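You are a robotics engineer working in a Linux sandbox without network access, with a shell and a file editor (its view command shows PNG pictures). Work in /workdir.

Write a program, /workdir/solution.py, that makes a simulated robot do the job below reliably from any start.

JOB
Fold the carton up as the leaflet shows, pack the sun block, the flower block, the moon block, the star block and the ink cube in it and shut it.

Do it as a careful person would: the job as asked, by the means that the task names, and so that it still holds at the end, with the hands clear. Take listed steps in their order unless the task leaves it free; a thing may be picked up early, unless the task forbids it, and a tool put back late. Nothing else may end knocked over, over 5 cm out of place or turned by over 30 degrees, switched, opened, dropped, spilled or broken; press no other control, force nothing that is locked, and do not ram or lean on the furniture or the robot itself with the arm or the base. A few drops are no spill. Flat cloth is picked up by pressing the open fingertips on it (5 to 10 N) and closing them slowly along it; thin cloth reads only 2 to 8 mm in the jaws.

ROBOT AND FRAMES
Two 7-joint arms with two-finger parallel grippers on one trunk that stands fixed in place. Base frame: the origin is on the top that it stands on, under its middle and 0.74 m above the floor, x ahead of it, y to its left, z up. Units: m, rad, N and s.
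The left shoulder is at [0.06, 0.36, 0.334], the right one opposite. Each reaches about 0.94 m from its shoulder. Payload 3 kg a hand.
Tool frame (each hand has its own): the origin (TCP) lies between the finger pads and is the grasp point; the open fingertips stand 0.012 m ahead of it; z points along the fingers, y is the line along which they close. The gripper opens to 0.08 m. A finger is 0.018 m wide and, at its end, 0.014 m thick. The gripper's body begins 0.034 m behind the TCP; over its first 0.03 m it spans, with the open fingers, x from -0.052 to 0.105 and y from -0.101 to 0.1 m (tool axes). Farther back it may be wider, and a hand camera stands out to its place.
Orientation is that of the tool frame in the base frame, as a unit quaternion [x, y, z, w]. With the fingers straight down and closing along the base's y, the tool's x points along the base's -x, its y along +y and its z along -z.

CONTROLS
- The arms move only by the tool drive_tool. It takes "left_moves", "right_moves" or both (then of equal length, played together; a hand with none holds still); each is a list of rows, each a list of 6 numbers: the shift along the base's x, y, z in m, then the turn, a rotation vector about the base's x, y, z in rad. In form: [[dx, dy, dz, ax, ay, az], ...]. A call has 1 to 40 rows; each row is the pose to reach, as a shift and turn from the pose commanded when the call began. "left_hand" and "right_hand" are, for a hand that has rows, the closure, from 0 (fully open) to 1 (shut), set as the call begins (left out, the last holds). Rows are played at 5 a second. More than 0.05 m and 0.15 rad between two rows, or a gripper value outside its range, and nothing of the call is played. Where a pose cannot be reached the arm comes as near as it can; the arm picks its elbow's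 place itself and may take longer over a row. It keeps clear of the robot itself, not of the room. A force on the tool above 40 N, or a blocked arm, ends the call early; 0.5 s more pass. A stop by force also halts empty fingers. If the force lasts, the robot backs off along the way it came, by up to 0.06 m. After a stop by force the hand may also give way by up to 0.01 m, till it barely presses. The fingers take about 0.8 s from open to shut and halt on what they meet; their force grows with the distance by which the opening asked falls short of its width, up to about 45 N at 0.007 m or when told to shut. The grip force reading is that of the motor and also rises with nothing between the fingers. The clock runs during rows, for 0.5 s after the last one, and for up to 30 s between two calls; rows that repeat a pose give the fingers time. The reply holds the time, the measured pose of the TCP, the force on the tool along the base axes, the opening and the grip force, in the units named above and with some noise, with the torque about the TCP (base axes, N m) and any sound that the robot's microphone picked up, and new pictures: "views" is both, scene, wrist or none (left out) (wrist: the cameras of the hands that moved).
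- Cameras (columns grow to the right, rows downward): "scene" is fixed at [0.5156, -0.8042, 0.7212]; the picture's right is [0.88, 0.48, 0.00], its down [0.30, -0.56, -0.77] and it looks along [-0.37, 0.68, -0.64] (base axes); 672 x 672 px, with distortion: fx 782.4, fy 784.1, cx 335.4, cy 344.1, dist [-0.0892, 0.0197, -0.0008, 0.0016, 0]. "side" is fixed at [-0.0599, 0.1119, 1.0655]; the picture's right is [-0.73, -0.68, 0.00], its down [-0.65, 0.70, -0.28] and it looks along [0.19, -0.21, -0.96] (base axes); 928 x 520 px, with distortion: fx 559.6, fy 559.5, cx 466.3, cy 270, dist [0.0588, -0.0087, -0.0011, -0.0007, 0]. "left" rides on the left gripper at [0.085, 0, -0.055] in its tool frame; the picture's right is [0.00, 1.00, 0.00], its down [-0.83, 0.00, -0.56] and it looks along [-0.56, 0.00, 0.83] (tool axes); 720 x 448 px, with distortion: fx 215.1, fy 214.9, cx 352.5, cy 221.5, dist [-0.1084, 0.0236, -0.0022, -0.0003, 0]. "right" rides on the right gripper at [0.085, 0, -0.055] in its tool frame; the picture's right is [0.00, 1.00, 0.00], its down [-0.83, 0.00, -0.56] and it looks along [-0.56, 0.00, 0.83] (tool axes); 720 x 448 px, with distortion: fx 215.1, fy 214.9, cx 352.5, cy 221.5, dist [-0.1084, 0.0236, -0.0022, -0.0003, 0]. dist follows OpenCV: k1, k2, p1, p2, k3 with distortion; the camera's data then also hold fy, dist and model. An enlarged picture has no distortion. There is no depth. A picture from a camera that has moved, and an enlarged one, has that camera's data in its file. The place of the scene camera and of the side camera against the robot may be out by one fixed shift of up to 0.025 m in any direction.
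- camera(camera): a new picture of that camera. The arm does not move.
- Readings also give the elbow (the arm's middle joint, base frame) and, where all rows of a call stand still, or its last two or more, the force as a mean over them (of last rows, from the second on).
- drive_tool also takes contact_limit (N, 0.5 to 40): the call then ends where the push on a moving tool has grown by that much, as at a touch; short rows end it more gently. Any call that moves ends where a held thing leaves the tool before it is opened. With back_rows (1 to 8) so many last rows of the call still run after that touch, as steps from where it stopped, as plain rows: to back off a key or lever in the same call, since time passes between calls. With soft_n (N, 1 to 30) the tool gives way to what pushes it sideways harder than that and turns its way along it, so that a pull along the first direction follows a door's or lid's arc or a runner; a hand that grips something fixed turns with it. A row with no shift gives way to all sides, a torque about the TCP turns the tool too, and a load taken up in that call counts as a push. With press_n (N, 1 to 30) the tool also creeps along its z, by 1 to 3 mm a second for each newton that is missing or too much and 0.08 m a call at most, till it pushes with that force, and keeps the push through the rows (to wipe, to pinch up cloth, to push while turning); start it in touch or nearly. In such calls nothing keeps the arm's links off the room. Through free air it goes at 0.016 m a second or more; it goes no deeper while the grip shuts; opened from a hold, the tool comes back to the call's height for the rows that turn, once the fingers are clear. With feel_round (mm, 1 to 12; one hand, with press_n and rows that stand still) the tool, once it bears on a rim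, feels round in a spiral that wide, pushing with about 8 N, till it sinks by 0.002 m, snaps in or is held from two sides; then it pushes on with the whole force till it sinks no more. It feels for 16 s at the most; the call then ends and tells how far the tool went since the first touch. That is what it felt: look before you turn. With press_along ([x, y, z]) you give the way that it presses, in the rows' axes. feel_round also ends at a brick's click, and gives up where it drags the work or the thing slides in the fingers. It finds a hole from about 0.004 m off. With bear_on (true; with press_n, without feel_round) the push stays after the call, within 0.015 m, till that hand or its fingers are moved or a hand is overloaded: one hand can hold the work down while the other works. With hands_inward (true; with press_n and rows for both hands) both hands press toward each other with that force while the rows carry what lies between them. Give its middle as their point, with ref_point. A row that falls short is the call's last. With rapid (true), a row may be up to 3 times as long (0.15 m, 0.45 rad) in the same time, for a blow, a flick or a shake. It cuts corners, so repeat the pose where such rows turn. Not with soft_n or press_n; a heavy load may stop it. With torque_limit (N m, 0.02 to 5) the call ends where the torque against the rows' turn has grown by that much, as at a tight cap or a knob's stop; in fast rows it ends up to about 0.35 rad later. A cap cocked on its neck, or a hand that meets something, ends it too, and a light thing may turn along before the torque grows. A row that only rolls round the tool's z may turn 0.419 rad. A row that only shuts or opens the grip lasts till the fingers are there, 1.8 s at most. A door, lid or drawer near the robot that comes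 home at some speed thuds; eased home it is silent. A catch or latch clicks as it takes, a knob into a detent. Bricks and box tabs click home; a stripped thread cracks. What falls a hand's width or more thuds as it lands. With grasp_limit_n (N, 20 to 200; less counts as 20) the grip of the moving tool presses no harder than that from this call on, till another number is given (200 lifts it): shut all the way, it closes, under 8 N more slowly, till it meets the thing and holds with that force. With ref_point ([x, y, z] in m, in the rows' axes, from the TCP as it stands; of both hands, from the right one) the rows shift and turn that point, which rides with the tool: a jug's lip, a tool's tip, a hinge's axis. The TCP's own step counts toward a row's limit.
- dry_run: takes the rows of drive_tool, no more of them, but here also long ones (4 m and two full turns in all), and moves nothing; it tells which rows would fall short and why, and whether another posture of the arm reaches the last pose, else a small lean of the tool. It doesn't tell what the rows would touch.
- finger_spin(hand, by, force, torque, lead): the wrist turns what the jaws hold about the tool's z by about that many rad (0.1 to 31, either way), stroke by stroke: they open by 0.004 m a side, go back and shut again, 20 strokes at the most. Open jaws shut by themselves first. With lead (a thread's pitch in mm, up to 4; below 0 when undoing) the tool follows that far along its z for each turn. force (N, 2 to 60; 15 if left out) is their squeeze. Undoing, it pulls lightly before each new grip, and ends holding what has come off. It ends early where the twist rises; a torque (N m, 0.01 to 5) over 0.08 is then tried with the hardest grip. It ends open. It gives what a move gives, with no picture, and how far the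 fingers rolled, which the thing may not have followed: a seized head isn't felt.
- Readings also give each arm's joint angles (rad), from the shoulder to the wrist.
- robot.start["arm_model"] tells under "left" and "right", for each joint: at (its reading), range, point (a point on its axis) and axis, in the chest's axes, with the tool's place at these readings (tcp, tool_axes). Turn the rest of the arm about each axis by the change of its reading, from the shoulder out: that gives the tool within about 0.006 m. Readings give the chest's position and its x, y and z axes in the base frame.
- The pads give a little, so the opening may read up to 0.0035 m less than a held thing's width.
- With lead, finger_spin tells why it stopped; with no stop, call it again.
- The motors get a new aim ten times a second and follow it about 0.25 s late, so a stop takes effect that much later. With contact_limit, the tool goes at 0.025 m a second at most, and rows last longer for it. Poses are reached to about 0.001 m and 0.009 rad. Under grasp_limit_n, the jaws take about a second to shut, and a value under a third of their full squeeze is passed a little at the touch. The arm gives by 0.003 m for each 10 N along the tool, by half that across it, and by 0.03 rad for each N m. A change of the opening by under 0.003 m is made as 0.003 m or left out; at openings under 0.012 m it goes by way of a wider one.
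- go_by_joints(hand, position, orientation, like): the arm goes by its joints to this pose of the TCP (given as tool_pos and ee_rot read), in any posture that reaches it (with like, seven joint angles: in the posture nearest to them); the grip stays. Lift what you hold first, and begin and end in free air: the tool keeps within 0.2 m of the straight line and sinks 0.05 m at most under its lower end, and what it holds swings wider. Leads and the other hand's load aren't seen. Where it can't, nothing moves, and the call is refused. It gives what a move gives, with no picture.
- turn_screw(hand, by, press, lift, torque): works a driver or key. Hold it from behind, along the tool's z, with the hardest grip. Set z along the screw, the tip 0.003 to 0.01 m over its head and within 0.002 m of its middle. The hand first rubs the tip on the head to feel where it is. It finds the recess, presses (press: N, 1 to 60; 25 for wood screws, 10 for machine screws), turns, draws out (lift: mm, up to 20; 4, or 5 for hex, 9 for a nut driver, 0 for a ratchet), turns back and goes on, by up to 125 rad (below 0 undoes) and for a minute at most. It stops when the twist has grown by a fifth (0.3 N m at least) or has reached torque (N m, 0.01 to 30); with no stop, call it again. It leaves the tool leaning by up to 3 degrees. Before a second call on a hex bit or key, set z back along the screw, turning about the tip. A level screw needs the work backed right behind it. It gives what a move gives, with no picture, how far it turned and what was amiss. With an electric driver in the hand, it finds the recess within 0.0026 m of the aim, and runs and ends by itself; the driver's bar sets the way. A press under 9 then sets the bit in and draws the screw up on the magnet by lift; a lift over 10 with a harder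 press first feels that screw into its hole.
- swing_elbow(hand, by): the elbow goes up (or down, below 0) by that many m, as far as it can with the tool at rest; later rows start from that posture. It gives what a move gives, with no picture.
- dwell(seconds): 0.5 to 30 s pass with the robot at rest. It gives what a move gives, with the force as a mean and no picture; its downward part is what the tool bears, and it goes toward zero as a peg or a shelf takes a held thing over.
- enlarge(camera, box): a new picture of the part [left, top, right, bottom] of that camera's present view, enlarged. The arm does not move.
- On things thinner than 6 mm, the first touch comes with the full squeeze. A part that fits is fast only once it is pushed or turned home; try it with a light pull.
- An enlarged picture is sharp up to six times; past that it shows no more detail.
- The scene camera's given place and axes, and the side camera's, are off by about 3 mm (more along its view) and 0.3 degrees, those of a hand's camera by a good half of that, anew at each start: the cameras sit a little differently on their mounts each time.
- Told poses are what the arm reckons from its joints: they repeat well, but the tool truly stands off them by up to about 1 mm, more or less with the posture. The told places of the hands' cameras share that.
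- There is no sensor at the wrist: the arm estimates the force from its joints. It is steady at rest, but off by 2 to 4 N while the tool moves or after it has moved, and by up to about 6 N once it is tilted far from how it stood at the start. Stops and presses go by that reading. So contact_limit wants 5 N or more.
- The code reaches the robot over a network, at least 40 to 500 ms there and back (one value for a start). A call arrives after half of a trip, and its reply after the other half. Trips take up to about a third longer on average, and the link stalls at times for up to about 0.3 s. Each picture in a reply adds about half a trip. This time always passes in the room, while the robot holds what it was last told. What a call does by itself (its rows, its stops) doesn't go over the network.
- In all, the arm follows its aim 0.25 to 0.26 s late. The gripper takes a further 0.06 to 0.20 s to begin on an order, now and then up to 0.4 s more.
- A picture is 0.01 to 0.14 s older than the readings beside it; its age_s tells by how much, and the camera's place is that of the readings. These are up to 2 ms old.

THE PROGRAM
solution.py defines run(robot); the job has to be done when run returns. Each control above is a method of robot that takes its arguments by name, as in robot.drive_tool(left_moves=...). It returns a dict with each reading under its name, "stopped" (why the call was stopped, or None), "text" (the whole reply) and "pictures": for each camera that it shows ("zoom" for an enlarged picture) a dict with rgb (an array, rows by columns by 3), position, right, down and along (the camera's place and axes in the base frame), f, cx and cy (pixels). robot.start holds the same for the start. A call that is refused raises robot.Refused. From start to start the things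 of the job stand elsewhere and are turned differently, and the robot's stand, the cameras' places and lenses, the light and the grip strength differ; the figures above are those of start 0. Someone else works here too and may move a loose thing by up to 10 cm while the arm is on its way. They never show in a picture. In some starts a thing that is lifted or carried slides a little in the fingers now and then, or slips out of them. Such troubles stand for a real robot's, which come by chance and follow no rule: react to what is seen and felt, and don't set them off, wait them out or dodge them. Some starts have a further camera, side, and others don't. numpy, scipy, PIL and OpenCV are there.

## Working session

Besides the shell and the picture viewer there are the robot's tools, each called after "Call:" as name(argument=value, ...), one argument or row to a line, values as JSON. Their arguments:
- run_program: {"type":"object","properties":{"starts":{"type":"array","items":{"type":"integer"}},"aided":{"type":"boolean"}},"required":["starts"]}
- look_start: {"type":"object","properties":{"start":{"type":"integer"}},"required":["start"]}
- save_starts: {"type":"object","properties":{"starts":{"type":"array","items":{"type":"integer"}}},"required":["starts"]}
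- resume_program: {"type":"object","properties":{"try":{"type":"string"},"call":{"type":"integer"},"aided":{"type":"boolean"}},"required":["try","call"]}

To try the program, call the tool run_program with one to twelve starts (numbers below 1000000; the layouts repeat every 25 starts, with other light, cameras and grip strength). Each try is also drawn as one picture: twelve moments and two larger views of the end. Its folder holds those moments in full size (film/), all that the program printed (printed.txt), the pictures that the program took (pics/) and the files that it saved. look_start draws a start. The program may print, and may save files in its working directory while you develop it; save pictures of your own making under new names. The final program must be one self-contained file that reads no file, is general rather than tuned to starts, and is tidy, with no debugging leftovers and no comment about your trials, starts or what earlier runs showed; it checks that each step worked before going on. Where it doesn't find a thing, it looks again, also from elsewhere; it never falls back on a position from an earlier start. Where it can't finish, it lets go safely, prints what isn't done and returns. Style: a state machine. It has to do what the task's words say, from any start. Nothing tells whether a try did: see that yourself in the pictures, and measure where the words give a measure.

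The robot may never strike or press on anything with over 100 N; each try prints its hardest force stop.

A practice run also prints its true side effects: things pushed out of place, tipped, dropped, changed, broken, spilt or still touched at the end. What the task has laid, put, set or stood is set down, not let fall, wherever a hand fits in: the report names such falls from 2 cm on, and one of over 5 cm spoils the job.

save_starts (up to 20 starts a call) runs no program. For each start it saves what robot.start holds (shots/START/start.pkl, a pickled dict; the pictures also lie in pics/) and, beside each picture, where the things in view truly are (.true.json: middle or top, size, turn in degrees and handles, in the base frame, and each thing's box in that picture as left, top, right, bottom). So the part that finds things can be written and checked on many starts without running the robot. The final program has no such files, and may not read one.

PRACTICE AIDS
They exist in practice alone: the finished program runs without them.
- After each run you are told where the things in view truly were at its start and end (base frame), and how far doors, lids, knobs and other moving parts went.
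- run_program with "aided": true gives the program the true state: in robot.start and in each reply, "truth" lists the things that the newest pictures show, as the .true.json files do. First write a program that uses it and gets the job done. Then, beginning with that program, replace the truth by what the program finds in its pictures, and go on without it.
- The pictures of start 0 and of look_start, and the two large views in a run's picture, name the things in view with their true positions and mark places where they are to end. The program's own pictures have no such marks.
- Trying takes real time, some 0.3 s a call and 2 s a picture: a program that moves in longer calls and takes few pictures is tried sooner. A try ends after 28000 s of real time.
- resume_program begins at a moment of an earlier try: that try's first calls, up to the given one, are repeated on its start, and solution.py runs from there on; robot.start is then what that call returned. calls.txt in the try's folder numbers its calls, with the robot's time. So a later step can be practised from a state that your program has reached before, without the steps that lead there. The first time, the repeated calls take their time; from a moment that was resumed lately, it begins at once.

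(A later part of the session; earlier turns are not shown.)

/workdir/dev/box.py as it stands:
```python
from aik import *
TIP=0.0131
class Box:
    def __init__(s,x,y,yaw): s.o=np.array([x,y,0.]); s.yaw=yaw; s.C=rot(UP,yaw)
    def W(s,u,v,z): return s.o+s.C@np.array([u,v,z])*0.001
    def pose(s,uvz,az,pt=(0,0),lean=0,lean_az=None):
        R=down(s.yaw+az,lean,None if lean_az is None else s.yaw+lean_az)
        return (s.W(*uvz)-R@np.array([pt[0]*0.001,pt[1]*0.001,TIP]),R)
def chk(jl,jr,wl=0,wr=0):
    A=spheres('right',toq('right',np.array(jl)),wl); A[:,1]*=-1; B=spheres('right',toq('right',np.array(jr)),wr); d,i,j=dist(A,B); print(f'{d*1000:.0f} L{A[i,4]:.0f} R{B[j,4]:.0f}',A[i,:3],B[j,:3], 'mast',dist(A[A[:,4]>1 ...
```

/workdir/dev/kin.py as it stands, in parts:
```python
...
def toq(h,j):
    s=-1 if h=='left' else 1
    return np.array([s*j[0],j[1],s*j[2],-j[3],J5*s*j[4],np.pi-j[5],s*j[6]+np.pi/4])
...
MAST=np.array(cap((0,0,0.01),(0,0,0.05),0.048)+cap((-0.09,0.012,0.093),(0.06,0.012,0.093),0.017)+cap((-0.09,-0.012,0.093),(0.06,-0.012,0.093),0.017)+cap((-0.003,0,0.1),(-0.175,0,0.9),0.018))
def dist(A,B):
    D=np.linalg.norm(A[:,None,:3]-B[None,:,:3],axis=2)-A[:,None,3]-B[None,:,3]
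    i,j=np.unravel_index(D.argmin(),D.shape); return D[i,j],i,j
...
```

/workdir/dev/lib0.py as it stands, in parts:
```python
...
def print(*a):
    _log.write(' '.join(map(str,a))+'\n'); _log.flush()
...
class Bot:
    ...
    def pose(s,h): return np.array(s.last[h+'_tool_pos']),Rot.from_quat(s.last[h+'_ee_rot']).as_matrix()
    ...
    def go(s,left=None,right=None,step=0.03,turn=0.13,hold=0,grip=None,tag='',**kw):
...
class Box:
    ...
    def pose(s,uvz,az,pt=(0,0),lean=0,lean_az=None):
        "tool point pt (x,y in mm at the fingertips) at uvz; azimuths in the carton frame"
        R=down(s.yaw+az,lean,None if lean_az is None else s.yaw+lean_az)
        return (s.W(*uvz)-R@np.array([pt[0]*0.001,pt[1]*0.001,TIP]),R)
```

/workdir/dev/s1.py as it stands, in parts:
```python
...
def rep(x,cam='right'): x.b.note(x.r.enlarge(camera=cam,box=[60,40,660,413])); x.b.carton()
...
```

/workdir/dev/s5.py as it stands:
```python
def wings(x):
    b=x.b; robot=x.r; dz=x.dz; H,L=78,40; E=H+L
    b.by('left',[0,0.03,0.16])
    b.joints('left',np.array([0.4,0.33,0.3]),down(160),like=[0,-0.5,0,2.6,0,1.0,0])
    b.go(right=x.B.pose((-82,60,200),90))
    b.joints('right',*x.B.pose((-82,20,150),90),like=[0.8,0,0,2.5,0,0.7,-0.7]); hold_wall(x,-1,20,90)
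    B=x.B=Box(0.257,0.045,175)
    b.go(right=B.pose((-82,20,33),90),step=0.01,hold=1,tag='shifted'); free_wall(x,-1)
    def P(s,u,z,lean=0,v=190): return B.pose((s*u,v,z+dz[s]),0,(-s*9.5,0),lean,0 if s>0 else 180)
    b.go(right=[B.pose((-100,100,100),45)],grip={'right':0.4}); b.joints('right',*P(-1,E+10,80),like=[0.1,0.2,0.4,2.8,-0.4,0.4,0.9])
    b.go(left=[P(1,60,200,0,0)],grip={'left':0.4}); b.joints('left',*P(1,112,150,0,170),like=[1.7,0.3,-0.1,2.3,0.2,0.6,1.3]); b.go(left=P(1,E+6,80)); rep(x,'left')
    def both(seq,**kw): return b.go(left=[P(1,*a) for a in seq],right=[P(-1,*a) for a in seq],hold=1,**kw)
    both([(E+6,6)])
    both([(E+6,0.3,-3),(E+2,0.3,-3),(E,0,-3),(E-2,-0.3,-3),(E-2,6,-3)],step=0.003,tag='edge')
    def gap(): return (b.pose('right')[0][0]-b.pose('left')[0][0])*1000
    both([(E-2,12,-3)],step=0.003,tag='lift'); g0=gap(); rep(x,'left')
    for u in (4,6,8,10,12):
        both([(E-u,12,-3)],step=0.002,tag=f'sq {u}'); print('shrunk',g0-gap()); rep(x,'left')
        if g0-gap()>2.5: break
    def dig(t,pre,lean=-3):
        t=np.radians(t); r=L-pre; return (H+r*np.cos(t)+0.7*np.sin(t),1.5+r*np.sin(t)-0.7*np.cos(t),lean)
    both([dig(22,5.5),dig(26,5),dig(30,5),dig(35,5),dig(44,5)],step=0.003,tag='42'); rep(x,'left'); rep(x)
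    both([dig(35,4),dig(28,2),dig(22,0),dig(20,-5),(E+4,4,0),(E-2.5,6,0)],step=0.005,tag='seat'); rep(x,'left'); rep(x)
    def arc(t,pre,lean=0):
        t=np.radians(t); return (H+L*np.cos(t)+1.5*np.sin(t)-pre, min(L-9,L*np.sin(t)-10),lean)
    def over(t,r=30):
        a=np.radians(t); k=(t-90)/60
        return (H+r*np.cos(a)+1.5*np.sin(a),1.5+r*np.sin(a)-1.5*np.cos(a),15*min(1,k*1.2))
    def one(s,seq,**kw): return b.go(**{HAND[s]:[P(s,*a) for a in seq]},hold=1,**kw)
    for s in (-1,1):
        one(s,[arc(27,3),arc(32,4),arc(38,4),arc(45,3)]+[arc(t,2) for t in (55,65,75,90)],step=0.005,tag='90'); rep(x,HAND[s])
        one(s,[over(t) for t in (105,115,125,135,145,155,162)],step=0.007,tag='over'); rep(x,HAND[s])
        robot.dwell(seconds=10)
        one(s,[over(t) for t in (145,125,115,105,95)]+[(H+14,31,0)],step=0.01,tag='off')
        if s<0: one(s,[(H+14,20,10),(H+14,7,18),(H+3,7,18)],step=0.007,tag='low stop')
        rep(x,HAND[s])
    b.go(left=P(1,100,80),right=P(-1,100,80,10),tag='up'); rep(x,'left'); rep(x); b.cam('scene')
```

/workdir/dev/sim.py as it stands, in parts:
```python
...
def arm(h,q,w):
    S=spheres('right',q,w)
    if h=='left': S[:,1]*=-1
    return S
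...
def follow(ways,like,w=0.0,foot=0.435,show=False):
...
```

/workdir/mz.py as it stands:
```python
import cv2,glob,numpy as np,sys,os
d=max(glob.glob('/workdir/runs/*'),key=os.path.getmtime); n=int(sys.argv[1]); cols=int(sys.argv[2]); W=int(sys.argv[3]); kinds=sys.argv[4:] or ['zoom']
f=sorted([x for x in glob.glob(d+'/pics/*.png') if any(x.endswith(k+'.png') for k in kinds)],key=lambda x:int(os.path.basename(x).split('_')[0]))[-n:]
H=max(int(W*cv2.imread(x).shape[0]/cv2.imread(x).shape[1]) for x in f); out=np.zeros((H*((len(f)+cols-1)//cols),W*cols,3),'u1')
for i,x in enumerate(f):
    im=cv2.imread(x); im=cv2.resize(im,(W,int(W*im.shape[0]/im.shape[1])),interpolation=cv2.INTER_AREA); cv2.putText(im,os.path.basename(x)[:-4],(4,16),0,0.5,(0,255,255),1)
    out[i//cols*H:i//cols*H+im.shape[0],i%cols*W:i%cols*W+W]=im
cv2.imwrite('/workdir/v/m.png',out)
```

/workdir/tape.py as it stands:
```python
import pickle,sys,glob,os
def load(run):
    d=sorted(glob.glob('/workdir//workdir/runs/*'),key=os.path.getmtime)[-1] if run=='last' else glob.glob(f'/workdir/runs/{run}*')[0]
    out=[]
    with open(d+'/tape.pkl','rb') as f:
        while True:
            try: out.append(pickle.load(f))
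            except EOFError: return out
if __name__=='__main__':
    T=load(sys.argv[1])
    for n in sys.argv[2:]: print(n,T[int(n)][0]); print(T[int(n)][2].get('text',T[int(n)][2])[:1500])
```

```bash
cd /workdir/dev; cat > t12.py <<'E'
from sim import *
B=Box(0.24,0.03,180)
def P(s,u,z,lean=0,v=190): return B.pose((s*u,v,z),0,(-s*9.5,0),lean,0 if s>0 else 180)
b=lambda *a:{'left':P(1,*a),'right':P(-1,*a)}
W=[b(124,80),b(124,0,-3),b(110,14,-3),b(103,25,2),b(116,6,2),{'right':P(-1,78,30,6)},{'right':P(-1,50,14,18)},{'right':P(-1,92,31,6)},{'right':P(-1,81,7,18)},{'left':P(1,78,30,3)},{'left':P(1,50,14,12)}]
for lk in ([0.15,0.2,0.35,2.8,0,0.4,0.5],[-0.2,0.2,0.7,2.8,0,0.4,0.5],[1.0,0.2,-0.5,2.8,0,0.4,0.5]):
    print(lk); follow(W,{'left':[1.6,0.3,-0.1,2.3,0.1,0.5,1.3],'right':lk},0.048,show=True)
E
python3 t12.py
```

```text
[0.15, 0.2, 0.35, 2.8, 0, 0.4, 0.5]
1 {'l': [1.5, 0.6, -0.0, 2.3, 0.2, 0.3, 1.3], 'r': [0.5, 0.4, -0.1, 2.7, -0.6, -0.0, 1.1]} 
2 {'l': [1.5, 0.5, -0.1, 2.3, 0.2, 0.4, 1.3], 'r': [0.5, 0.3, -0.1, 2.8, -0.6, 0.0, 1.1]} arms=16
3 {'l': [1.6, 0.5, -0.2, 2.3, 0.1, 0.4, 1.4], 'r': [0.2, 0.3, 0.3, 2.8, -0.4, 0.1, 0.9]} arms=29
4 {'l': [1.6, 0.5, -0.1, 2.3, 0.1, 0.3, 1.4], 'r': [0.2, 0.3, 0.2, 2.7, -0.5, 0.1, 0.9]} lmast=23
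5 {'r': [0.0, 0.2, 0.5, 2.8, -0.3, 0.2, 0.8]} 
6 {'r': [-0.1, 0.3, 0.6, 2.8, -0.1, 0.4, 0.6]} 
7 {'r': [0.0, 0.2, 0.5, 2.8, -0.3, 0.2, 0.8]} 
8 {'r': [-0.1, 0.4, 0.6, 2.7, -0.2, 0.4, 0.6]} 
9 {'l': [1.6, 0.5, -0.2, 2.3, 0.1, 0.4, 1.4]} 
10 {'l': [1.8, 0.6, -0.4, 2.3, -0.0, 0.3, 1.5]} arms=28
[-0.2, 0.2, 0.7, 2.8, 0, 0.4, 0.5]
1 {'l': [1.5, 0.6, -0.0, 2.3, 0.2, 0.3, 1.3], 'r': [0.3, 0.4, 0.1, 2.7, -1.1, 0.1, 1.4]} 
2 {'l': [1.5, 0.5, -0.1, 2.3, 0.2, 0.4, 1.3], 'r': [0.2, 0.3, 0.2, 2.7, -1.0, 0.1, 1.4]} 
3 {'l': [1.6, 0.5, -0.2, 2.3, 0.1, 0.4, 1.4], 'r': [-0.0, 0.3, 0.5, 2.8, -0.7, 0.2, 1.1]} 
4 {'l': [1.6, 0.5, -0.1, 2.3, 0.1, 0.3, 1.4], 'r': [0.0, 0.4, 0.3, 2.7, -0.8, 0.2, 1.1]} lmast=23
5 {'r': [-0.2, 0.3, 0.6, 2.8, -0.5, 0.2, 1.0]} 
6 {'r': [-0.3, 0.4, 0.8, 2.8, -0.4, 0.4, 0.8]} 
7 {'r': [-0.2, 0.3, 0.6, 2.8, -0.5, 0.3, 0.9]} 
8 {'r': [-0.3, 0.5, 0.7, 2.7, -0.4, 0.4, 0.8]} 
9 {'l': [1.6, 0.5, -0.2, 2.3, 0.1, 0.4, 1.4]} 
10 {'l': [1.8, 0.6, -0.4, 2.3, -0.0, 0.3, 1.5]} arms=28
[1.0, 0.2, -0.5, 2.8, 0, 0.4, 0.5]
1 {'l': [1.5, 0.6, -0.0, 2.3, 0.2, 0.3, 1.3], 'r': [0.8, 0.4, -0.1, 2.7, 0.5, -0.0, 0.2]} 
2 {'l': [1.5, 0.5, -0.1, 2.3, 0.2, 0.4, 1.3], 'r': [0.9, 0.3, -0.1, 2.8, 0.5, -0.0, 0.2]} arms=25
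3 {'l': [1.6, 0.5, -0.2, 2.3, 0.1, 0.4, 1.4], 'r': [0.9, 0.2, -0.2, 2.8, 0.5, 0.1, 0.2]} 
4 {'l': [1.6, 0.5, -0.1, 2.3, 0.1, 0.3, 1.4], 'r': [0.8, 0.3, -0.1, 2.7, 0.5, 0.1, 0.2]} lmast=23
5 {'r': [0.9, 0.2, -0.2, 2.8, 0.5, 0.2, 0.2]} 
6 {'r': [0.8, 0.3, -0.1, 2.8, 0.6, 0.4, 0.1]} 
7 {'r': [0.9, 0.2, -0.2, 2.8, 0.4, 0.2, 0.2]} 
8 {'r': [0.8, 0.3, -0.1, 2.7, 0.5, 0.5, 0.1]} 
9 {'l': [1.6, 0.5, -0.2, 2.3, 0.1, 0.4, 1.4]} 
10 {'l': [1.8, 0.6, -0.4, 2.3, -0.0, 0.3, 1.5]} arms=28
```

```bash
cd /workdir; python3 - <<'E'
s=open('dev/s5.py').read()
s=s.replace("Box(0.257,0.045,175)","Box(0.24,0.03,180)").replace("like=[0.1,0.2,0.4,2.8,-0.4,0.4,0.9]","like=[-0.2,0.2,0.7,2.8,0,0.4,0.5]")
s=s.replace("dig(30,5),dig(35,5),dig(44,5)]","dig(30,5,-2),dig(35,5,0),dig(44,5,2)]").replace("[dig(35,4),dig(28,2),dig(22,0),dig(20,-5),(E+4,4,0),(E-2.5,6,0)]","[dig(35,4,2),dig(28,2,2),dig(22,0,2),dig(20,-5,2),(E+4,4,2),(E-2.5,6,2)]")
s=s.replace("def arc(t,pre,lean=0)","def arc(t,pre,lean=4)").replace("15*min(1,k*1.2))","4+11*min(1,k*1.2))").replace("(H+14,31,0)","(H+14,31,4)")
open('dev/s5.py','w').write(s)
E
./fk e21 040 158
```

```text
161  r=[347,-131,212] q=[-2.1,0.4,2.8,2.8,-0.2,0.7,-0.7] | r lim 20J4@0/5
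185  l=[115,-160,19] q=[1.7,0.5,-0.2,2.3,0.2,0.3,1.4] r=[365,-160,18] q=[0.1,0.4,0.3,2.7,-0.7,0.1,1.1] | l mast 19@8/12
196  l=[152,-160,42] q=[1.7,0.5,-0.2,2.3,0.1,0.4,1.4] | l mast 19@0/14
198  l=[177,-160,22] q=[1.9,0.6,-0.4,2.3,-0.1,0.3,1.6] | l mast 20@4/8
201  l=[138,-160,43] q=[1.7,0.5,-0.2,2.3,0.1,0.4,1.4] | l mast 20@0/9

end
```

Call:
resume_program(
  try="040_start20",
  call=158,
  aided=true,
)

```text
start 20: the program ran to its end; ended at 404 s after 56 calls; force stops 0; side effects: order tray was pushed out of place; picture: runs/049_start20/film.png
truly, at the start (base frame, m): carton middle [0.244, -0.093, 0.002], turned -165.0 degrees; sun block middle [0.041, 0.163, 0.014], turned -95.0 degrees; carton inside top [0.245, -0.095, 0.003], turned -165.0 degrees; flower block middle [0.102, 0.158, 0.014], turned -95.0 degrees; moon block middle [0.223, 0.149, 0.014], turned -95.0 degrees; star block middle [0.284, 0.144, 0.014], turned -95.0 degrees; ink cube middle [0.162, 0.153, 0.014], turned -95.0 degrees; box folding leaflet middle [0.515, -0.046, 0.133], turned -88.0 degrees; yellow t-shirt middle [0.481, 0.35, 0.036], its own corners (two of the hem, then the upper outer ends) [[0.402, 0.345, 0.005], [0.474, 0.353, 0.005], [0.53, 0.251, 0.005], [0.426, 0.426, 0.005]], the middle of its top edge [0.565, 0.327, 0.009], 20% lying open; blue basket middle [0.478, 0.34, 0.04], turned -90.0 degrees; carton left side middle [0.347, -0.066, 0.002], turned to -0.0 degrees (shut 90.0, open 0.0); carton left front ear middle [0.322, 0.028, 0.002], turned to -0.0 degrees (shut 90.0, open 0.0); carton left back ear middle [0.371, -0.159, 0.002], turned to 0.0 degrees (shut 90.0, open 0.0); order tray middle [0.162, 0.153, 0.005], turned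 -5.0 degrees
truly, at the end (base frame, m): carton middle [0.264, 0.036, 0.002], turned -177.0 degrees; carton inside top [0.264, 0.034, 0.003], turned -177.0 degrees; flower block middle [0.099, 0.211, 0.014], turned -89.0 degrees; moon block middle [0.221, 0.213, 0.014], turned -89.0 degrees; star block middle [0.282, 0.213, 0.014], turned -89.0 degrees; ink cube middle [0.16, 0.211, 0.014], turned -89.0 degrees; carton left lid wing middle [0.367, -0.15, 0.004], turned to 9.2 degrees (shut 90.0, open 0.0); carton right lid wing middle [0.183, -0.158, 0.015], turned to 48.8 degrees (shut 90.0, open 0.0); carton lid middle [0.272, -0.151, 0.002], turned to 0.0 degrees (shut 90.0, open 0.0); carton lid flap middle [0.276, -0.237, 0.002], turned to 0.4 degrees (shut 90.0, open 0.0); carton left back ear middle [0.321, -0.033, 0.026], turned to 82.2 degrees (shut 90.0, open 0.0); carton back wall middle [0.268, -0.06, 0.002], turned to -0.0 degrees (shut 90.0, open 0.0); carton right back ear middle [0.212, -0.035, 0.027], turned to 89.0 degrees (shut 90.0, open 0.0); box folding leaflet middle [0.515, -0.046, 0.133], turned -88.0 degrees; carton right side middle [0.182, 0.032, 0.026], turned to 88.9 degrees (shut 90.0, open 0.0); carton left side middle [0.345, 0.04, 0.026], turned to 89.6 degrees (shut 90.0, open 0.0)
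truly, parts that move: carton left side turns from 90 (shut) to 0 (open) degrees: -0 at the start, -0 to 89.7 on the way, 89.6 at the end; carton left front ear turns from 90 (shut) to 0 (open) degrees: -0 at the start, -0 to 89.6 on the way, 89.6 at the end; carton left back ear turns from 90 (shut) to 0 (open) degrees: 0 at the start, 0 to 82.3 on the way, 82.2 at the end; carton wall top turns from 90 (shut) to 0 (open) degrees: 84 at the start, 84 to 84 on the way, 84 at the end; carton inner wall turns from 90 (shut) to 0 (open) degrees: 95.1 at the start, 95.1 to 95.1 on the way, 95.1 at the end; carton front wall turns from 90 (shut) to 0 (open) degrees: 89.4 at the start, 89.4 to 89.4 on the way, 89.4 at the end; carton right front ear turns from 90 (shut) to 0 (open) degrees: 89.6 at the start, 89.6 to 89.6 on the way, 89.6 at the end; carton left lid wing turns from 90 (shut) to 0 (open) degrees: 0.2 at the start, 0.2 to 21.5 on the way, 9.2 at the end
```

```bash
cd /workdir; ./lw 60; python3 mz.py 15 4 400 zoom scene
```

```text
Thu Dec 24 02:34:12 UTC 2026
/workdir/runs/049_start20

=== live from here
 carton [0.265, -0.071, 0.002] -180.0 0 {}
[joints] #160 t=313.2 l p=400 330 300 e=0.0 -0.1 0.4 F=-1 -1 -1 op=0 r p=347 -202 92 e=0.4 -0.2 -0.5 F=0 -0 0 op=32
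[joints] #162 t=320.2 l p=400 330 300 e=0.1 -0.3 0.3 F=-1 -1 -1 op=0 r p=347 -90 163 e=-0.0 -0.2 0.1 F=2 -1 2 op=32
[held] #166 t=325.5 r p=347 -90 45 e=-0.0 0.3 1.9 F=-2 -2 6 op=3
[shifted] #167 t=328.5 r p=322 10 46 e=0.1 -0.1 -0.1 F=0 -1 1 op=2
[joints] #171 t=335.8 l p=400 330 300 e=0.2 -0.4 0.3 F=-1 -1 -1 op=0 r p=378 -160 93 e=0.2 0.3 0.3 F=0 -2 1 op=48
[joints] #173 t=341.6 l p=118 -140 163 e=-0.2 -0.4 -0.5 F=-1 2 0 op=48 r p=378 -160 93 e=0.1 0.3 0.3 F=0 -2 0 op=48
 carton [0.24, 0.029, 0.002] -180.0 0 {}
[edge] #177 t=347.1 l p=113 -160 19 e=-2.3 -0.3 -0.2 F=-7 -0 -2 op=48 r p=366 -160 20 e=1.6 0.0 0.4 F=6 -0 1 op=48
[lift] #178 t=348.3 l p=113 -160 25 e=-2.0 -0.4 -0.7 F=-6 1 -2 op=48 r p=366 -160 26 e=1.6 0.1 1.0 F=6 -1 -1 op=48
 carton [0.24, 0.029, 0.005] -180.0 2 {}
[sq 4] #180 t=349.6 l p=113 -160 25 e=-3.8 -0.2 -0.8 F=-11 -1 -2 op=48 r p=366 -160 26 e=3.3 0.1 1.1 F=11 -2 -1 op=48
shrunk 0.5
 carton [0.24, 0.029, 0.005] -180.0 2 {}
[sq 6] #182 t=350.8 l p=113 -160 25 e=-5.9 0.0 -0.3 F=-14 -0 -1 op=48 r p=366 -160 27 e=5.0 0.0 1.7 F=13 -1 -0 op=48
shrunk 0.6999999999999886
 carton [0.24, 0.028, 0.005] -180.0 2 {}
[sq 8] #184 t=352.1 l p=113 -160 25 e=-8.1 0.0 -0.4 F=-18 -0 -1 op=48 r p=365 -160 27 e=6.5 0.1 1.6 F=18 -2 -0 op=48
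shrunk 1.0
 carton [0.239, 0.029, 0.005] -180.0 2 {'llw': 1.3}
[sq 10] #186 t=353.3 l p=114 -160 24 e=-9.7 -0.1 -1.2 F=-21 0 -1 op=48 r p=365 -160 27 e=8.2 0.2 2.1 F=22 -2 -0 op=48
shrunk 1.6999999999999886
 carton [0.239, 0.028, 0.003] -180.0 1 {'bw': 0.6, 'rlw': 7.2, 'l': 0.7, 'llw': 8.9}
[sq 12] #188 t=354.5 l p=115 -160 25 e=-10.0 0.0 -0.5 F=-23 1 0 op=48 r p=363 -159 29 e=8.0 0.8 3.7 F=21 -2 3 op=48
shrunk 5.599999999999966
 carton [0.239, 0.029, 0.002] -180.0 0 {'rlw': 16.0, 'llw': 21.5}
[42] #190 t=357.0 l p=127 -160 39 e=0.3 -0.2 0.5 F=-1 0 -1 op=48 r p=353 -160 38 e=-0.4 -0.4 0.1 F=1 -2 1 op=48
 carton [0.241, 0.029, 0.002] -179.0 0 {'rlw': 9.3, 'llw': 11.2}
 carton [0.241, 0.029, 0.002] -179.0 0 {'rlw': 9.3, 'llw': 11.2}
[seat] #193 t=360.4 l p=114 -160 18 e=-0.0 -0.2 -0.5 F=-2 0 -1 op=48 r p=366 -160 19 e=0.1 -0.3 0.3 F=1 -0 2 op=48
 carton [0.241, 0.031, 0.003] -180.0 1 {'rlw': 9.3, 'llw': 6.0}
 carton [0.241, 0.031, 0.003] -180.0 1 {'rlw': 9.3, 'llw': 6.0}
[90] #196 t=364.3 r p=328 -160 42 e=0.0 -0.1 -0.2 F=1 -1 -0 op=48
 carton [0.241, 0.032, 0.002] -180.0 0 {'rlw': 9.2, 'llw': 9.0}
[over] #198 t=366.7 r p=303 -160 22 e=0.2 -0.3 0.2 F=1 1 1 op=48
 carton [0.241, 0.032, 0.002] -180.0 0 {'rlw': 9.2, 'llw': 9.0}
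[off] #201 t=380.0 r p=342 -160 43 e=-0.1 -0.5 -0.2 F=1 0 1 op=48
[low stop] #202 t=382.2 r p=336 -160 18 e=1.9 0.1 1.6 F=5 1 7 op=48
 carton [0.239, 0.032, 0.007] -179.0 4 {'rlw': 9.6, 'llw': 3.8}
[90] #204 t=385.8 l p=148 -160 43 e=-3.6 0.1 0.2 F=-10 0 2 op=48
 carton [0.256, 0.035, 0.011] -177.0 7 {'rlw': 33.2, 'llw': 9.2}
[over] #206 t=388.2 l p=176 -161 25 e=-1.4 -1.1 2.5 F=-3 -2 2 op=48
 carton [0.261, 0.035, 0.002] -177.0 0 {'rlw': 84.6, 'llw': 9.2}
[off] #209 t=401.5 l p=138 -160 44 e=0.4 -0.2 0.2 F=-0 -0 -2 op=48
 carton [0.264, 0.036, 0.002] -177.0 0 {'rlw': 48.8, 'llw': 9.2}
[up] #211 t=402.9 l p=131 -160 93 e=0.4 -0.1 0.2 F=-1 -2 -0 op=48 r p=352 -160 91 e=0.2 -0.2 0.5 F=1 -0 2 op=48
 carton [0.264, 0.036, 0.002] -177.0 0 {'rlw': 48.8, 'llw': 9.2}
 carton [0.264, 0.036, 0.002] -177.0 0 {'rlw': 48.8, 'llw': 9.2}
```

View /workdir/v/m.png

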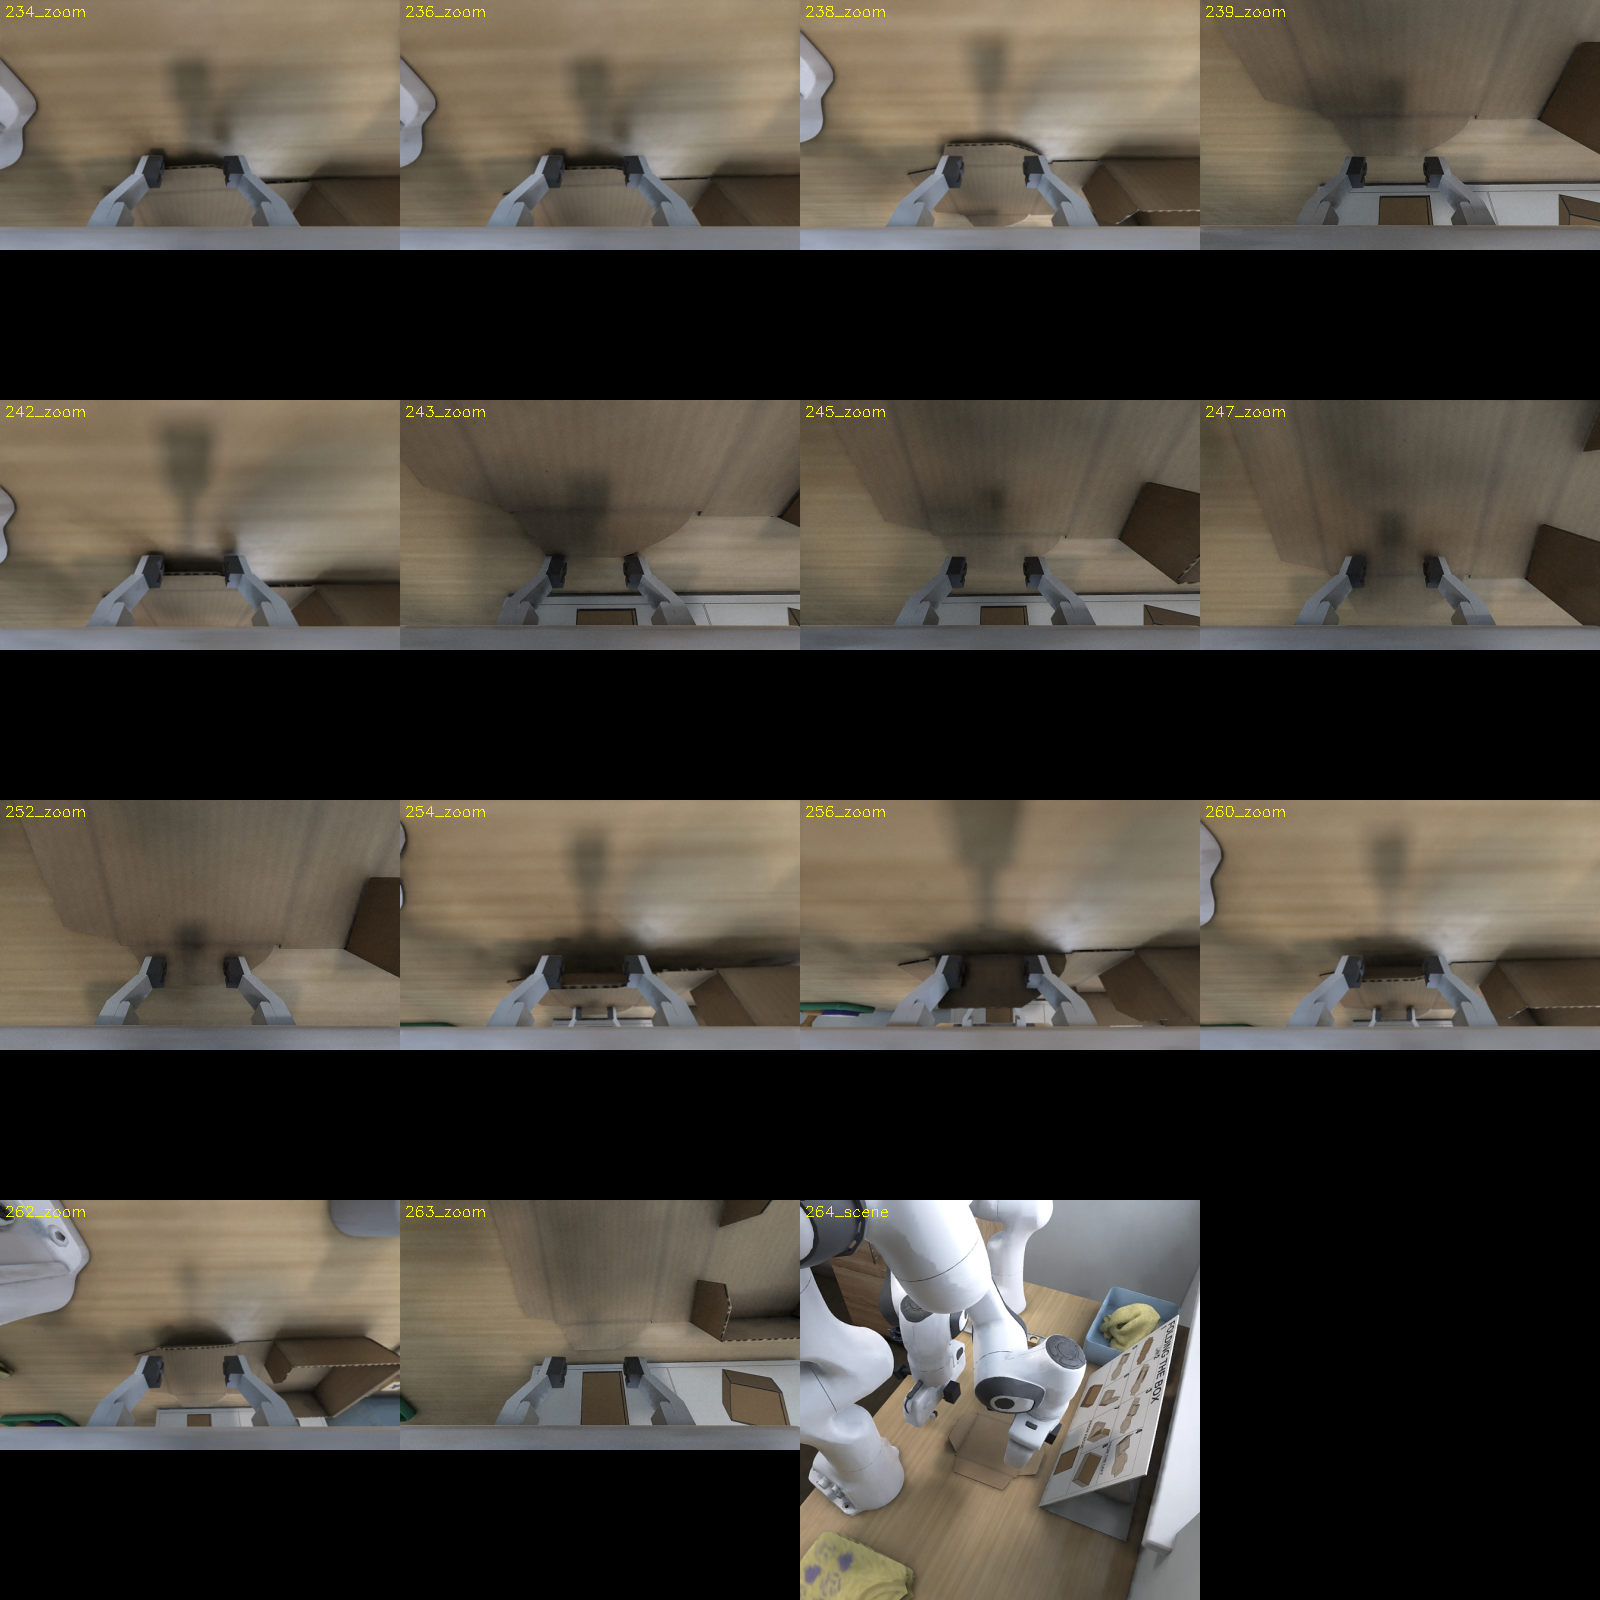

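```bash
cd /workdir; python3 - <<'E'
s=open('dev/s5.py').read()
i=s.index("    def both(seq"); j=s.index("    def arc(")
s=s[:i]+'''    V=[190]
    def both(seq,**kw): return b.go(left=[P(1,*a) for a in seq],right=[P(-1,*a) for a in seq],hold=1,**kw)
    P0=P
    def P(s,u,z,lean=0): return P0(s,u,z,lean,200)
    both([(E+6,6)],grip={'left':0.8,'right':0.8})
    both([(E+6,0.3,-3),(E+2,0.3,-3),(E,0,-3),(E-2,-0.3,-3),(E-2,6,-3)],step=0.003,tag='edge')
    def gap(): return (b.pose('right')[0][0]-b.pose('left')[0][0])*1000
    both([(E-2,14,-3)],step=0.003,tag='lift'); g0=gap()
    for u in (6,8,10,12,13):
        both([(E-u,14,-3)],step=0.002,tag=f'sq {u}'); print('shrunk',g0-gap())
        if g0-gap()>4: break
    rep(x,'left'); robot.dwell(seconds=2)
    both([(E-4,11,-3),(E+2,7,-3),(E+4,4,-3),(E+4,0.5,-3)],step=0.003,tag='released'); rep(x,'left')
    def dig(t,pre,lean=-3,low=6):
        t=np.radians(t); r=L-pre; return (H+r*np.cos(t)+0.7*np.sin(t),max(0.5,1.5+r*np.sin(t)-low),lean)
    both([dig(8,2),dig(12,4),dig(18,6),dig(24,6)],step=0.003,tag='24'); rep(x,'left')
    both([dig(30,5,-2),dig(37,5,0),dig(45,5,2)],step=0.003,tag='45'); rep(x,'left'); robot.dwell(seconds=2)
    both([dig(35,4,2),dig(28,2,2),dig(22,0,2),dig(20,-5,2),(E+4,4,2),(E-2.5,6,2)],step=0.005,tag='seat'); rep(x,'left')
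'''+s[j:]
open('dev/s5.py','w').write(s)
E
./fk e21 049 175
```

```text
end
```

Call:
resume_program(
  try="049_start20",
  call=175,
  aided=true,
)

```text
start 20: the program ran to its end; ended at 345 s after 2 calls; force stops 0; side effects: order tray was pushed out of place; picture: runs/050_start20/film.png
truly, at the start (base frame, m): carton middle [0.244, -0.093, 0.002], turned -165.0 degrees; sun block middle [0.041, 0.163, 0.014], turned -95.0 degrees; carton inside top [0.245, -0.095, 0.003], turned -165.0 degrees; flower block middle [0.102, 0.158, 0.014], turned -95.0 degrees; moon block middle [0.223, 0.149, 0.014], turned -95.0 degrees; star block middle [0.284, 0.144, 0.014], turned -95.0 degrees; ink cube middle [0.162, 0.153, 0.014], turned -95.0 degrees; box folding leaflet middle [0.515, -0.046, 0.133], turned -88.0 degrees; yellow t-shirt middle [0.481, 0.35, 0.036], its own corners (two of the hem, then the upper outer ends) [[0.402, 0.345, 0.005], [0.474, 0.353, 0.005], [0.53, 0.251, 0.005], [0.426, 0.426, 0.005]], the middle of its top edge [0.565, 0.327, 0.009], 20% lying open; blue basket middle [0.478, 0.34, 0.04], turned -90.0 degrees; carton left side middle [0.347, -0.066, 0.002], turned to -0.0 degrees (shut 90.0, open 0.0); carton left front ear middle [0.322, 0.028, 0.002], turned to -0.0 degrees (shut 90.0, open 0.0); carton left back ear middle [0.371, -0.159, 0.002], turned to 0.0 degrees (shut 90.0, open 0.0); order tray middle [0.162, 0.153, 0.005], turned -5.0 degrees
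truly, at the end (base frame, m): carton middle [0.24, 0.029, 0.002], turned -180.0 degrees; carton inside top [0.24, 0.027, 0.003], turned -180.0 degrees; flower block middle [0.099, 0.211, 0.014], turned -89.0 degrees; moon block middle [0.221, 0.213, 0.014], turned -89.0 degrees; star block middle [0.282, 0.213, 0.014], turned -89.0 degrees; ink cube middle [0.16, 0.211, 0.014], turned -89.0 degrees; carton left lid wing middle [0.336, -0.161, 0.002], turned to 0.2 degrees (shut 90.0, open 0.0); carton right lid wing middle [0.145, -0.162, 0.002], turned to 0.4 degrees (shut 90.0, open 0.0); carton lid middle [0.241, -0.158, 0.002], turned to 0.1 degrees (shut 90.0, open 0.0); carton left back ear middle [0.295, -0.043, 0.026], turned to 82.3 degrees (shut 90.0, open 0.0); carton right back ear middle [0.186, -0.04, 0.027], turned to 89.1 degrees (shut 90.0, open 0.0); carton lid flap middle [0.241, -0.245, 0.002], turned to 0.0 degrees (shut 90.0, open 0.0); box folding leaflet middle [0.515, -0.046, 0.133], turned -88.0 degrees; carton back wall middle [0.24, -0.067, 0.002], turned to -0.1 degrees (shut 90.0, open 0.0); carton left side middle [0.322, 0.029, 0.026], turned to 89.7 degrees (shut 90.0, open 0.0); carton right side middle [0.158, 0.029, 0.026], turned to 88.9 degrees (shut 90.0, open 0.0)
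truly, parts that move: carton left side turns from 90 (shut) to 0 (open) degrees: -0 at the start, -0 to 89.7 on the way, 89.7 at the end; carton left front ear turns from 90 (shut) to 0 (open) degrees: -0 at the start, -0 to 89.6 on the way, 89.6 at the end; carton left back ear turns from 90 (shut) to 0 (open) degrees: 0 at the start, 0 to 82.3 on the way, 82.3 at the end; carton wall top turns from 90 (shut) to 0 (open) degrees: 84 at the start, 84 to 84 on the way, 84 at the end; carton inner wall turns from 90 (shut) to 0 (open) degrees: 95.1 at the start, 95.1 to 95.1 on the way, 95.1 at the end; carton front wall turns from 90 (shut) to 0 (open) degrees: 89.4 at the start, 89.4 to 89.4 on the way, 89.4 at the end; carton right front ear turns from 90 (shut) to 0 (open) degrees: 89.6 at the start, 89.6 to 89.6 on the way, 89.6 at the end; carton left lid wing turns from 90 (shut) to 0 (open) degrees: 0.2 at the start, 0.2 to 0.2 on the way, 0.2 at the end
```

```bash
cd /workdir; ./lw 60
```

```text
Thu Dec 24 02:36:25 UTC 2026
/workdir/runs/050_start20

=== live from here
 carton [0.24, 0.029, 0.002] -180.0 0 {} l p=107 -162 84 e=0.1 8.4 64.5 F=-1 0 0 op=16 q=1.6 0.4 -0.1 2.3 0.1 0.5 1.4 r p=376 -164 68 e=2.7 6.3 49.1 F=-1 -2 1 op=16 q=-0.1 0.2 0.5 2.8 -0.4 0.2 0.9
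 ["left hand out of reach, approached as far as the arm can: row 1 (row 1: the arm would meet the robot's body; short by 0.016 m and 0.0 rad)"]
```

```bash
cd /workdir; python3 - <<'E'
import sys; sys.path.insert(0,'dev')
from tape import load
from sim import *
for run,i in (('050',176),('049',174),('049',175),('049',177),('034',5),('034',14),('034',19)):
    o=load(run)[i][2]
    if 'left_tool_pos' not in o: continue
    q={h:toq('right',np.array(o[h+'_joint angles'])) for h in ('left','right')}
    S={h:arm(h,q[h],0.016) for h in q}; A=S['left']; A=A[A[:,4]>=2]
    s=f"{run} {i} {np.round(o['left_tool_pos'],3)} "
    for k in range(0,8):
        d,a,b=dist(A,S['right'][S['right'][:,4]==k])
        if d<0.06: s+=f' R{k}:{d*1000:.0f}(L{A[a,4]:.0f})'
    d,a,b=dist(A,MAST); print(s,f'mast {d*1000:.0f} L{A[a,4]:.0f}',A[a,:3],MAST[b])
E
grep -h -o "would meet [a-z' ]*" runs/*/log.txt | sort | uniq -c
```

```text
050 176 [ 0.107 -0.162  0.084]  R0:46(L8) R1:45(L8) R2:27(L6) R5:57(L6) mast 26 L5 [ 0.001 -0.05   0.372] [-0.06   0.     0.363  0.018]
049 174 [ 0.106 -0.16   0.093]  R0:49(L8) R1:47(L8) R2:27(L6) R5:52(L6) mast 26 L5 [ 0.002 -0.047  0.379] [-0.06   0.     0.363  0.018]
049 177 [ 0.113 -0.16   0.019]  R0:40(L8) R5:49(L6) mast 40 L5 [ 0.016 -0.074  0.3  ] [-0.044  0.     0.289  0.018]
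034 5 [ 0.1   -0.155  0.019]  R0:41(L8) R5:40(L6) mast 30 L5 [ 0.005 -0.063  0.337] [-0.051  0.     0.321  0.018]
034 14 [ 0.102 -0.155  0.019]  R0:40(L8) R2:59(L6) R5:57(L6) mast 20 L5 [-0.003 -0.057  0.333] [-0.051  0.     0.321  0.018]
034 19 [ 0.174 -0.156  0.038]  R2:57(L6) mast 17 L5 [ 0.007 -0.047  0.296] [-0.044  0.     0.289  0.018]
      9 would meet the other arm
      5 would meet the robot's body
```

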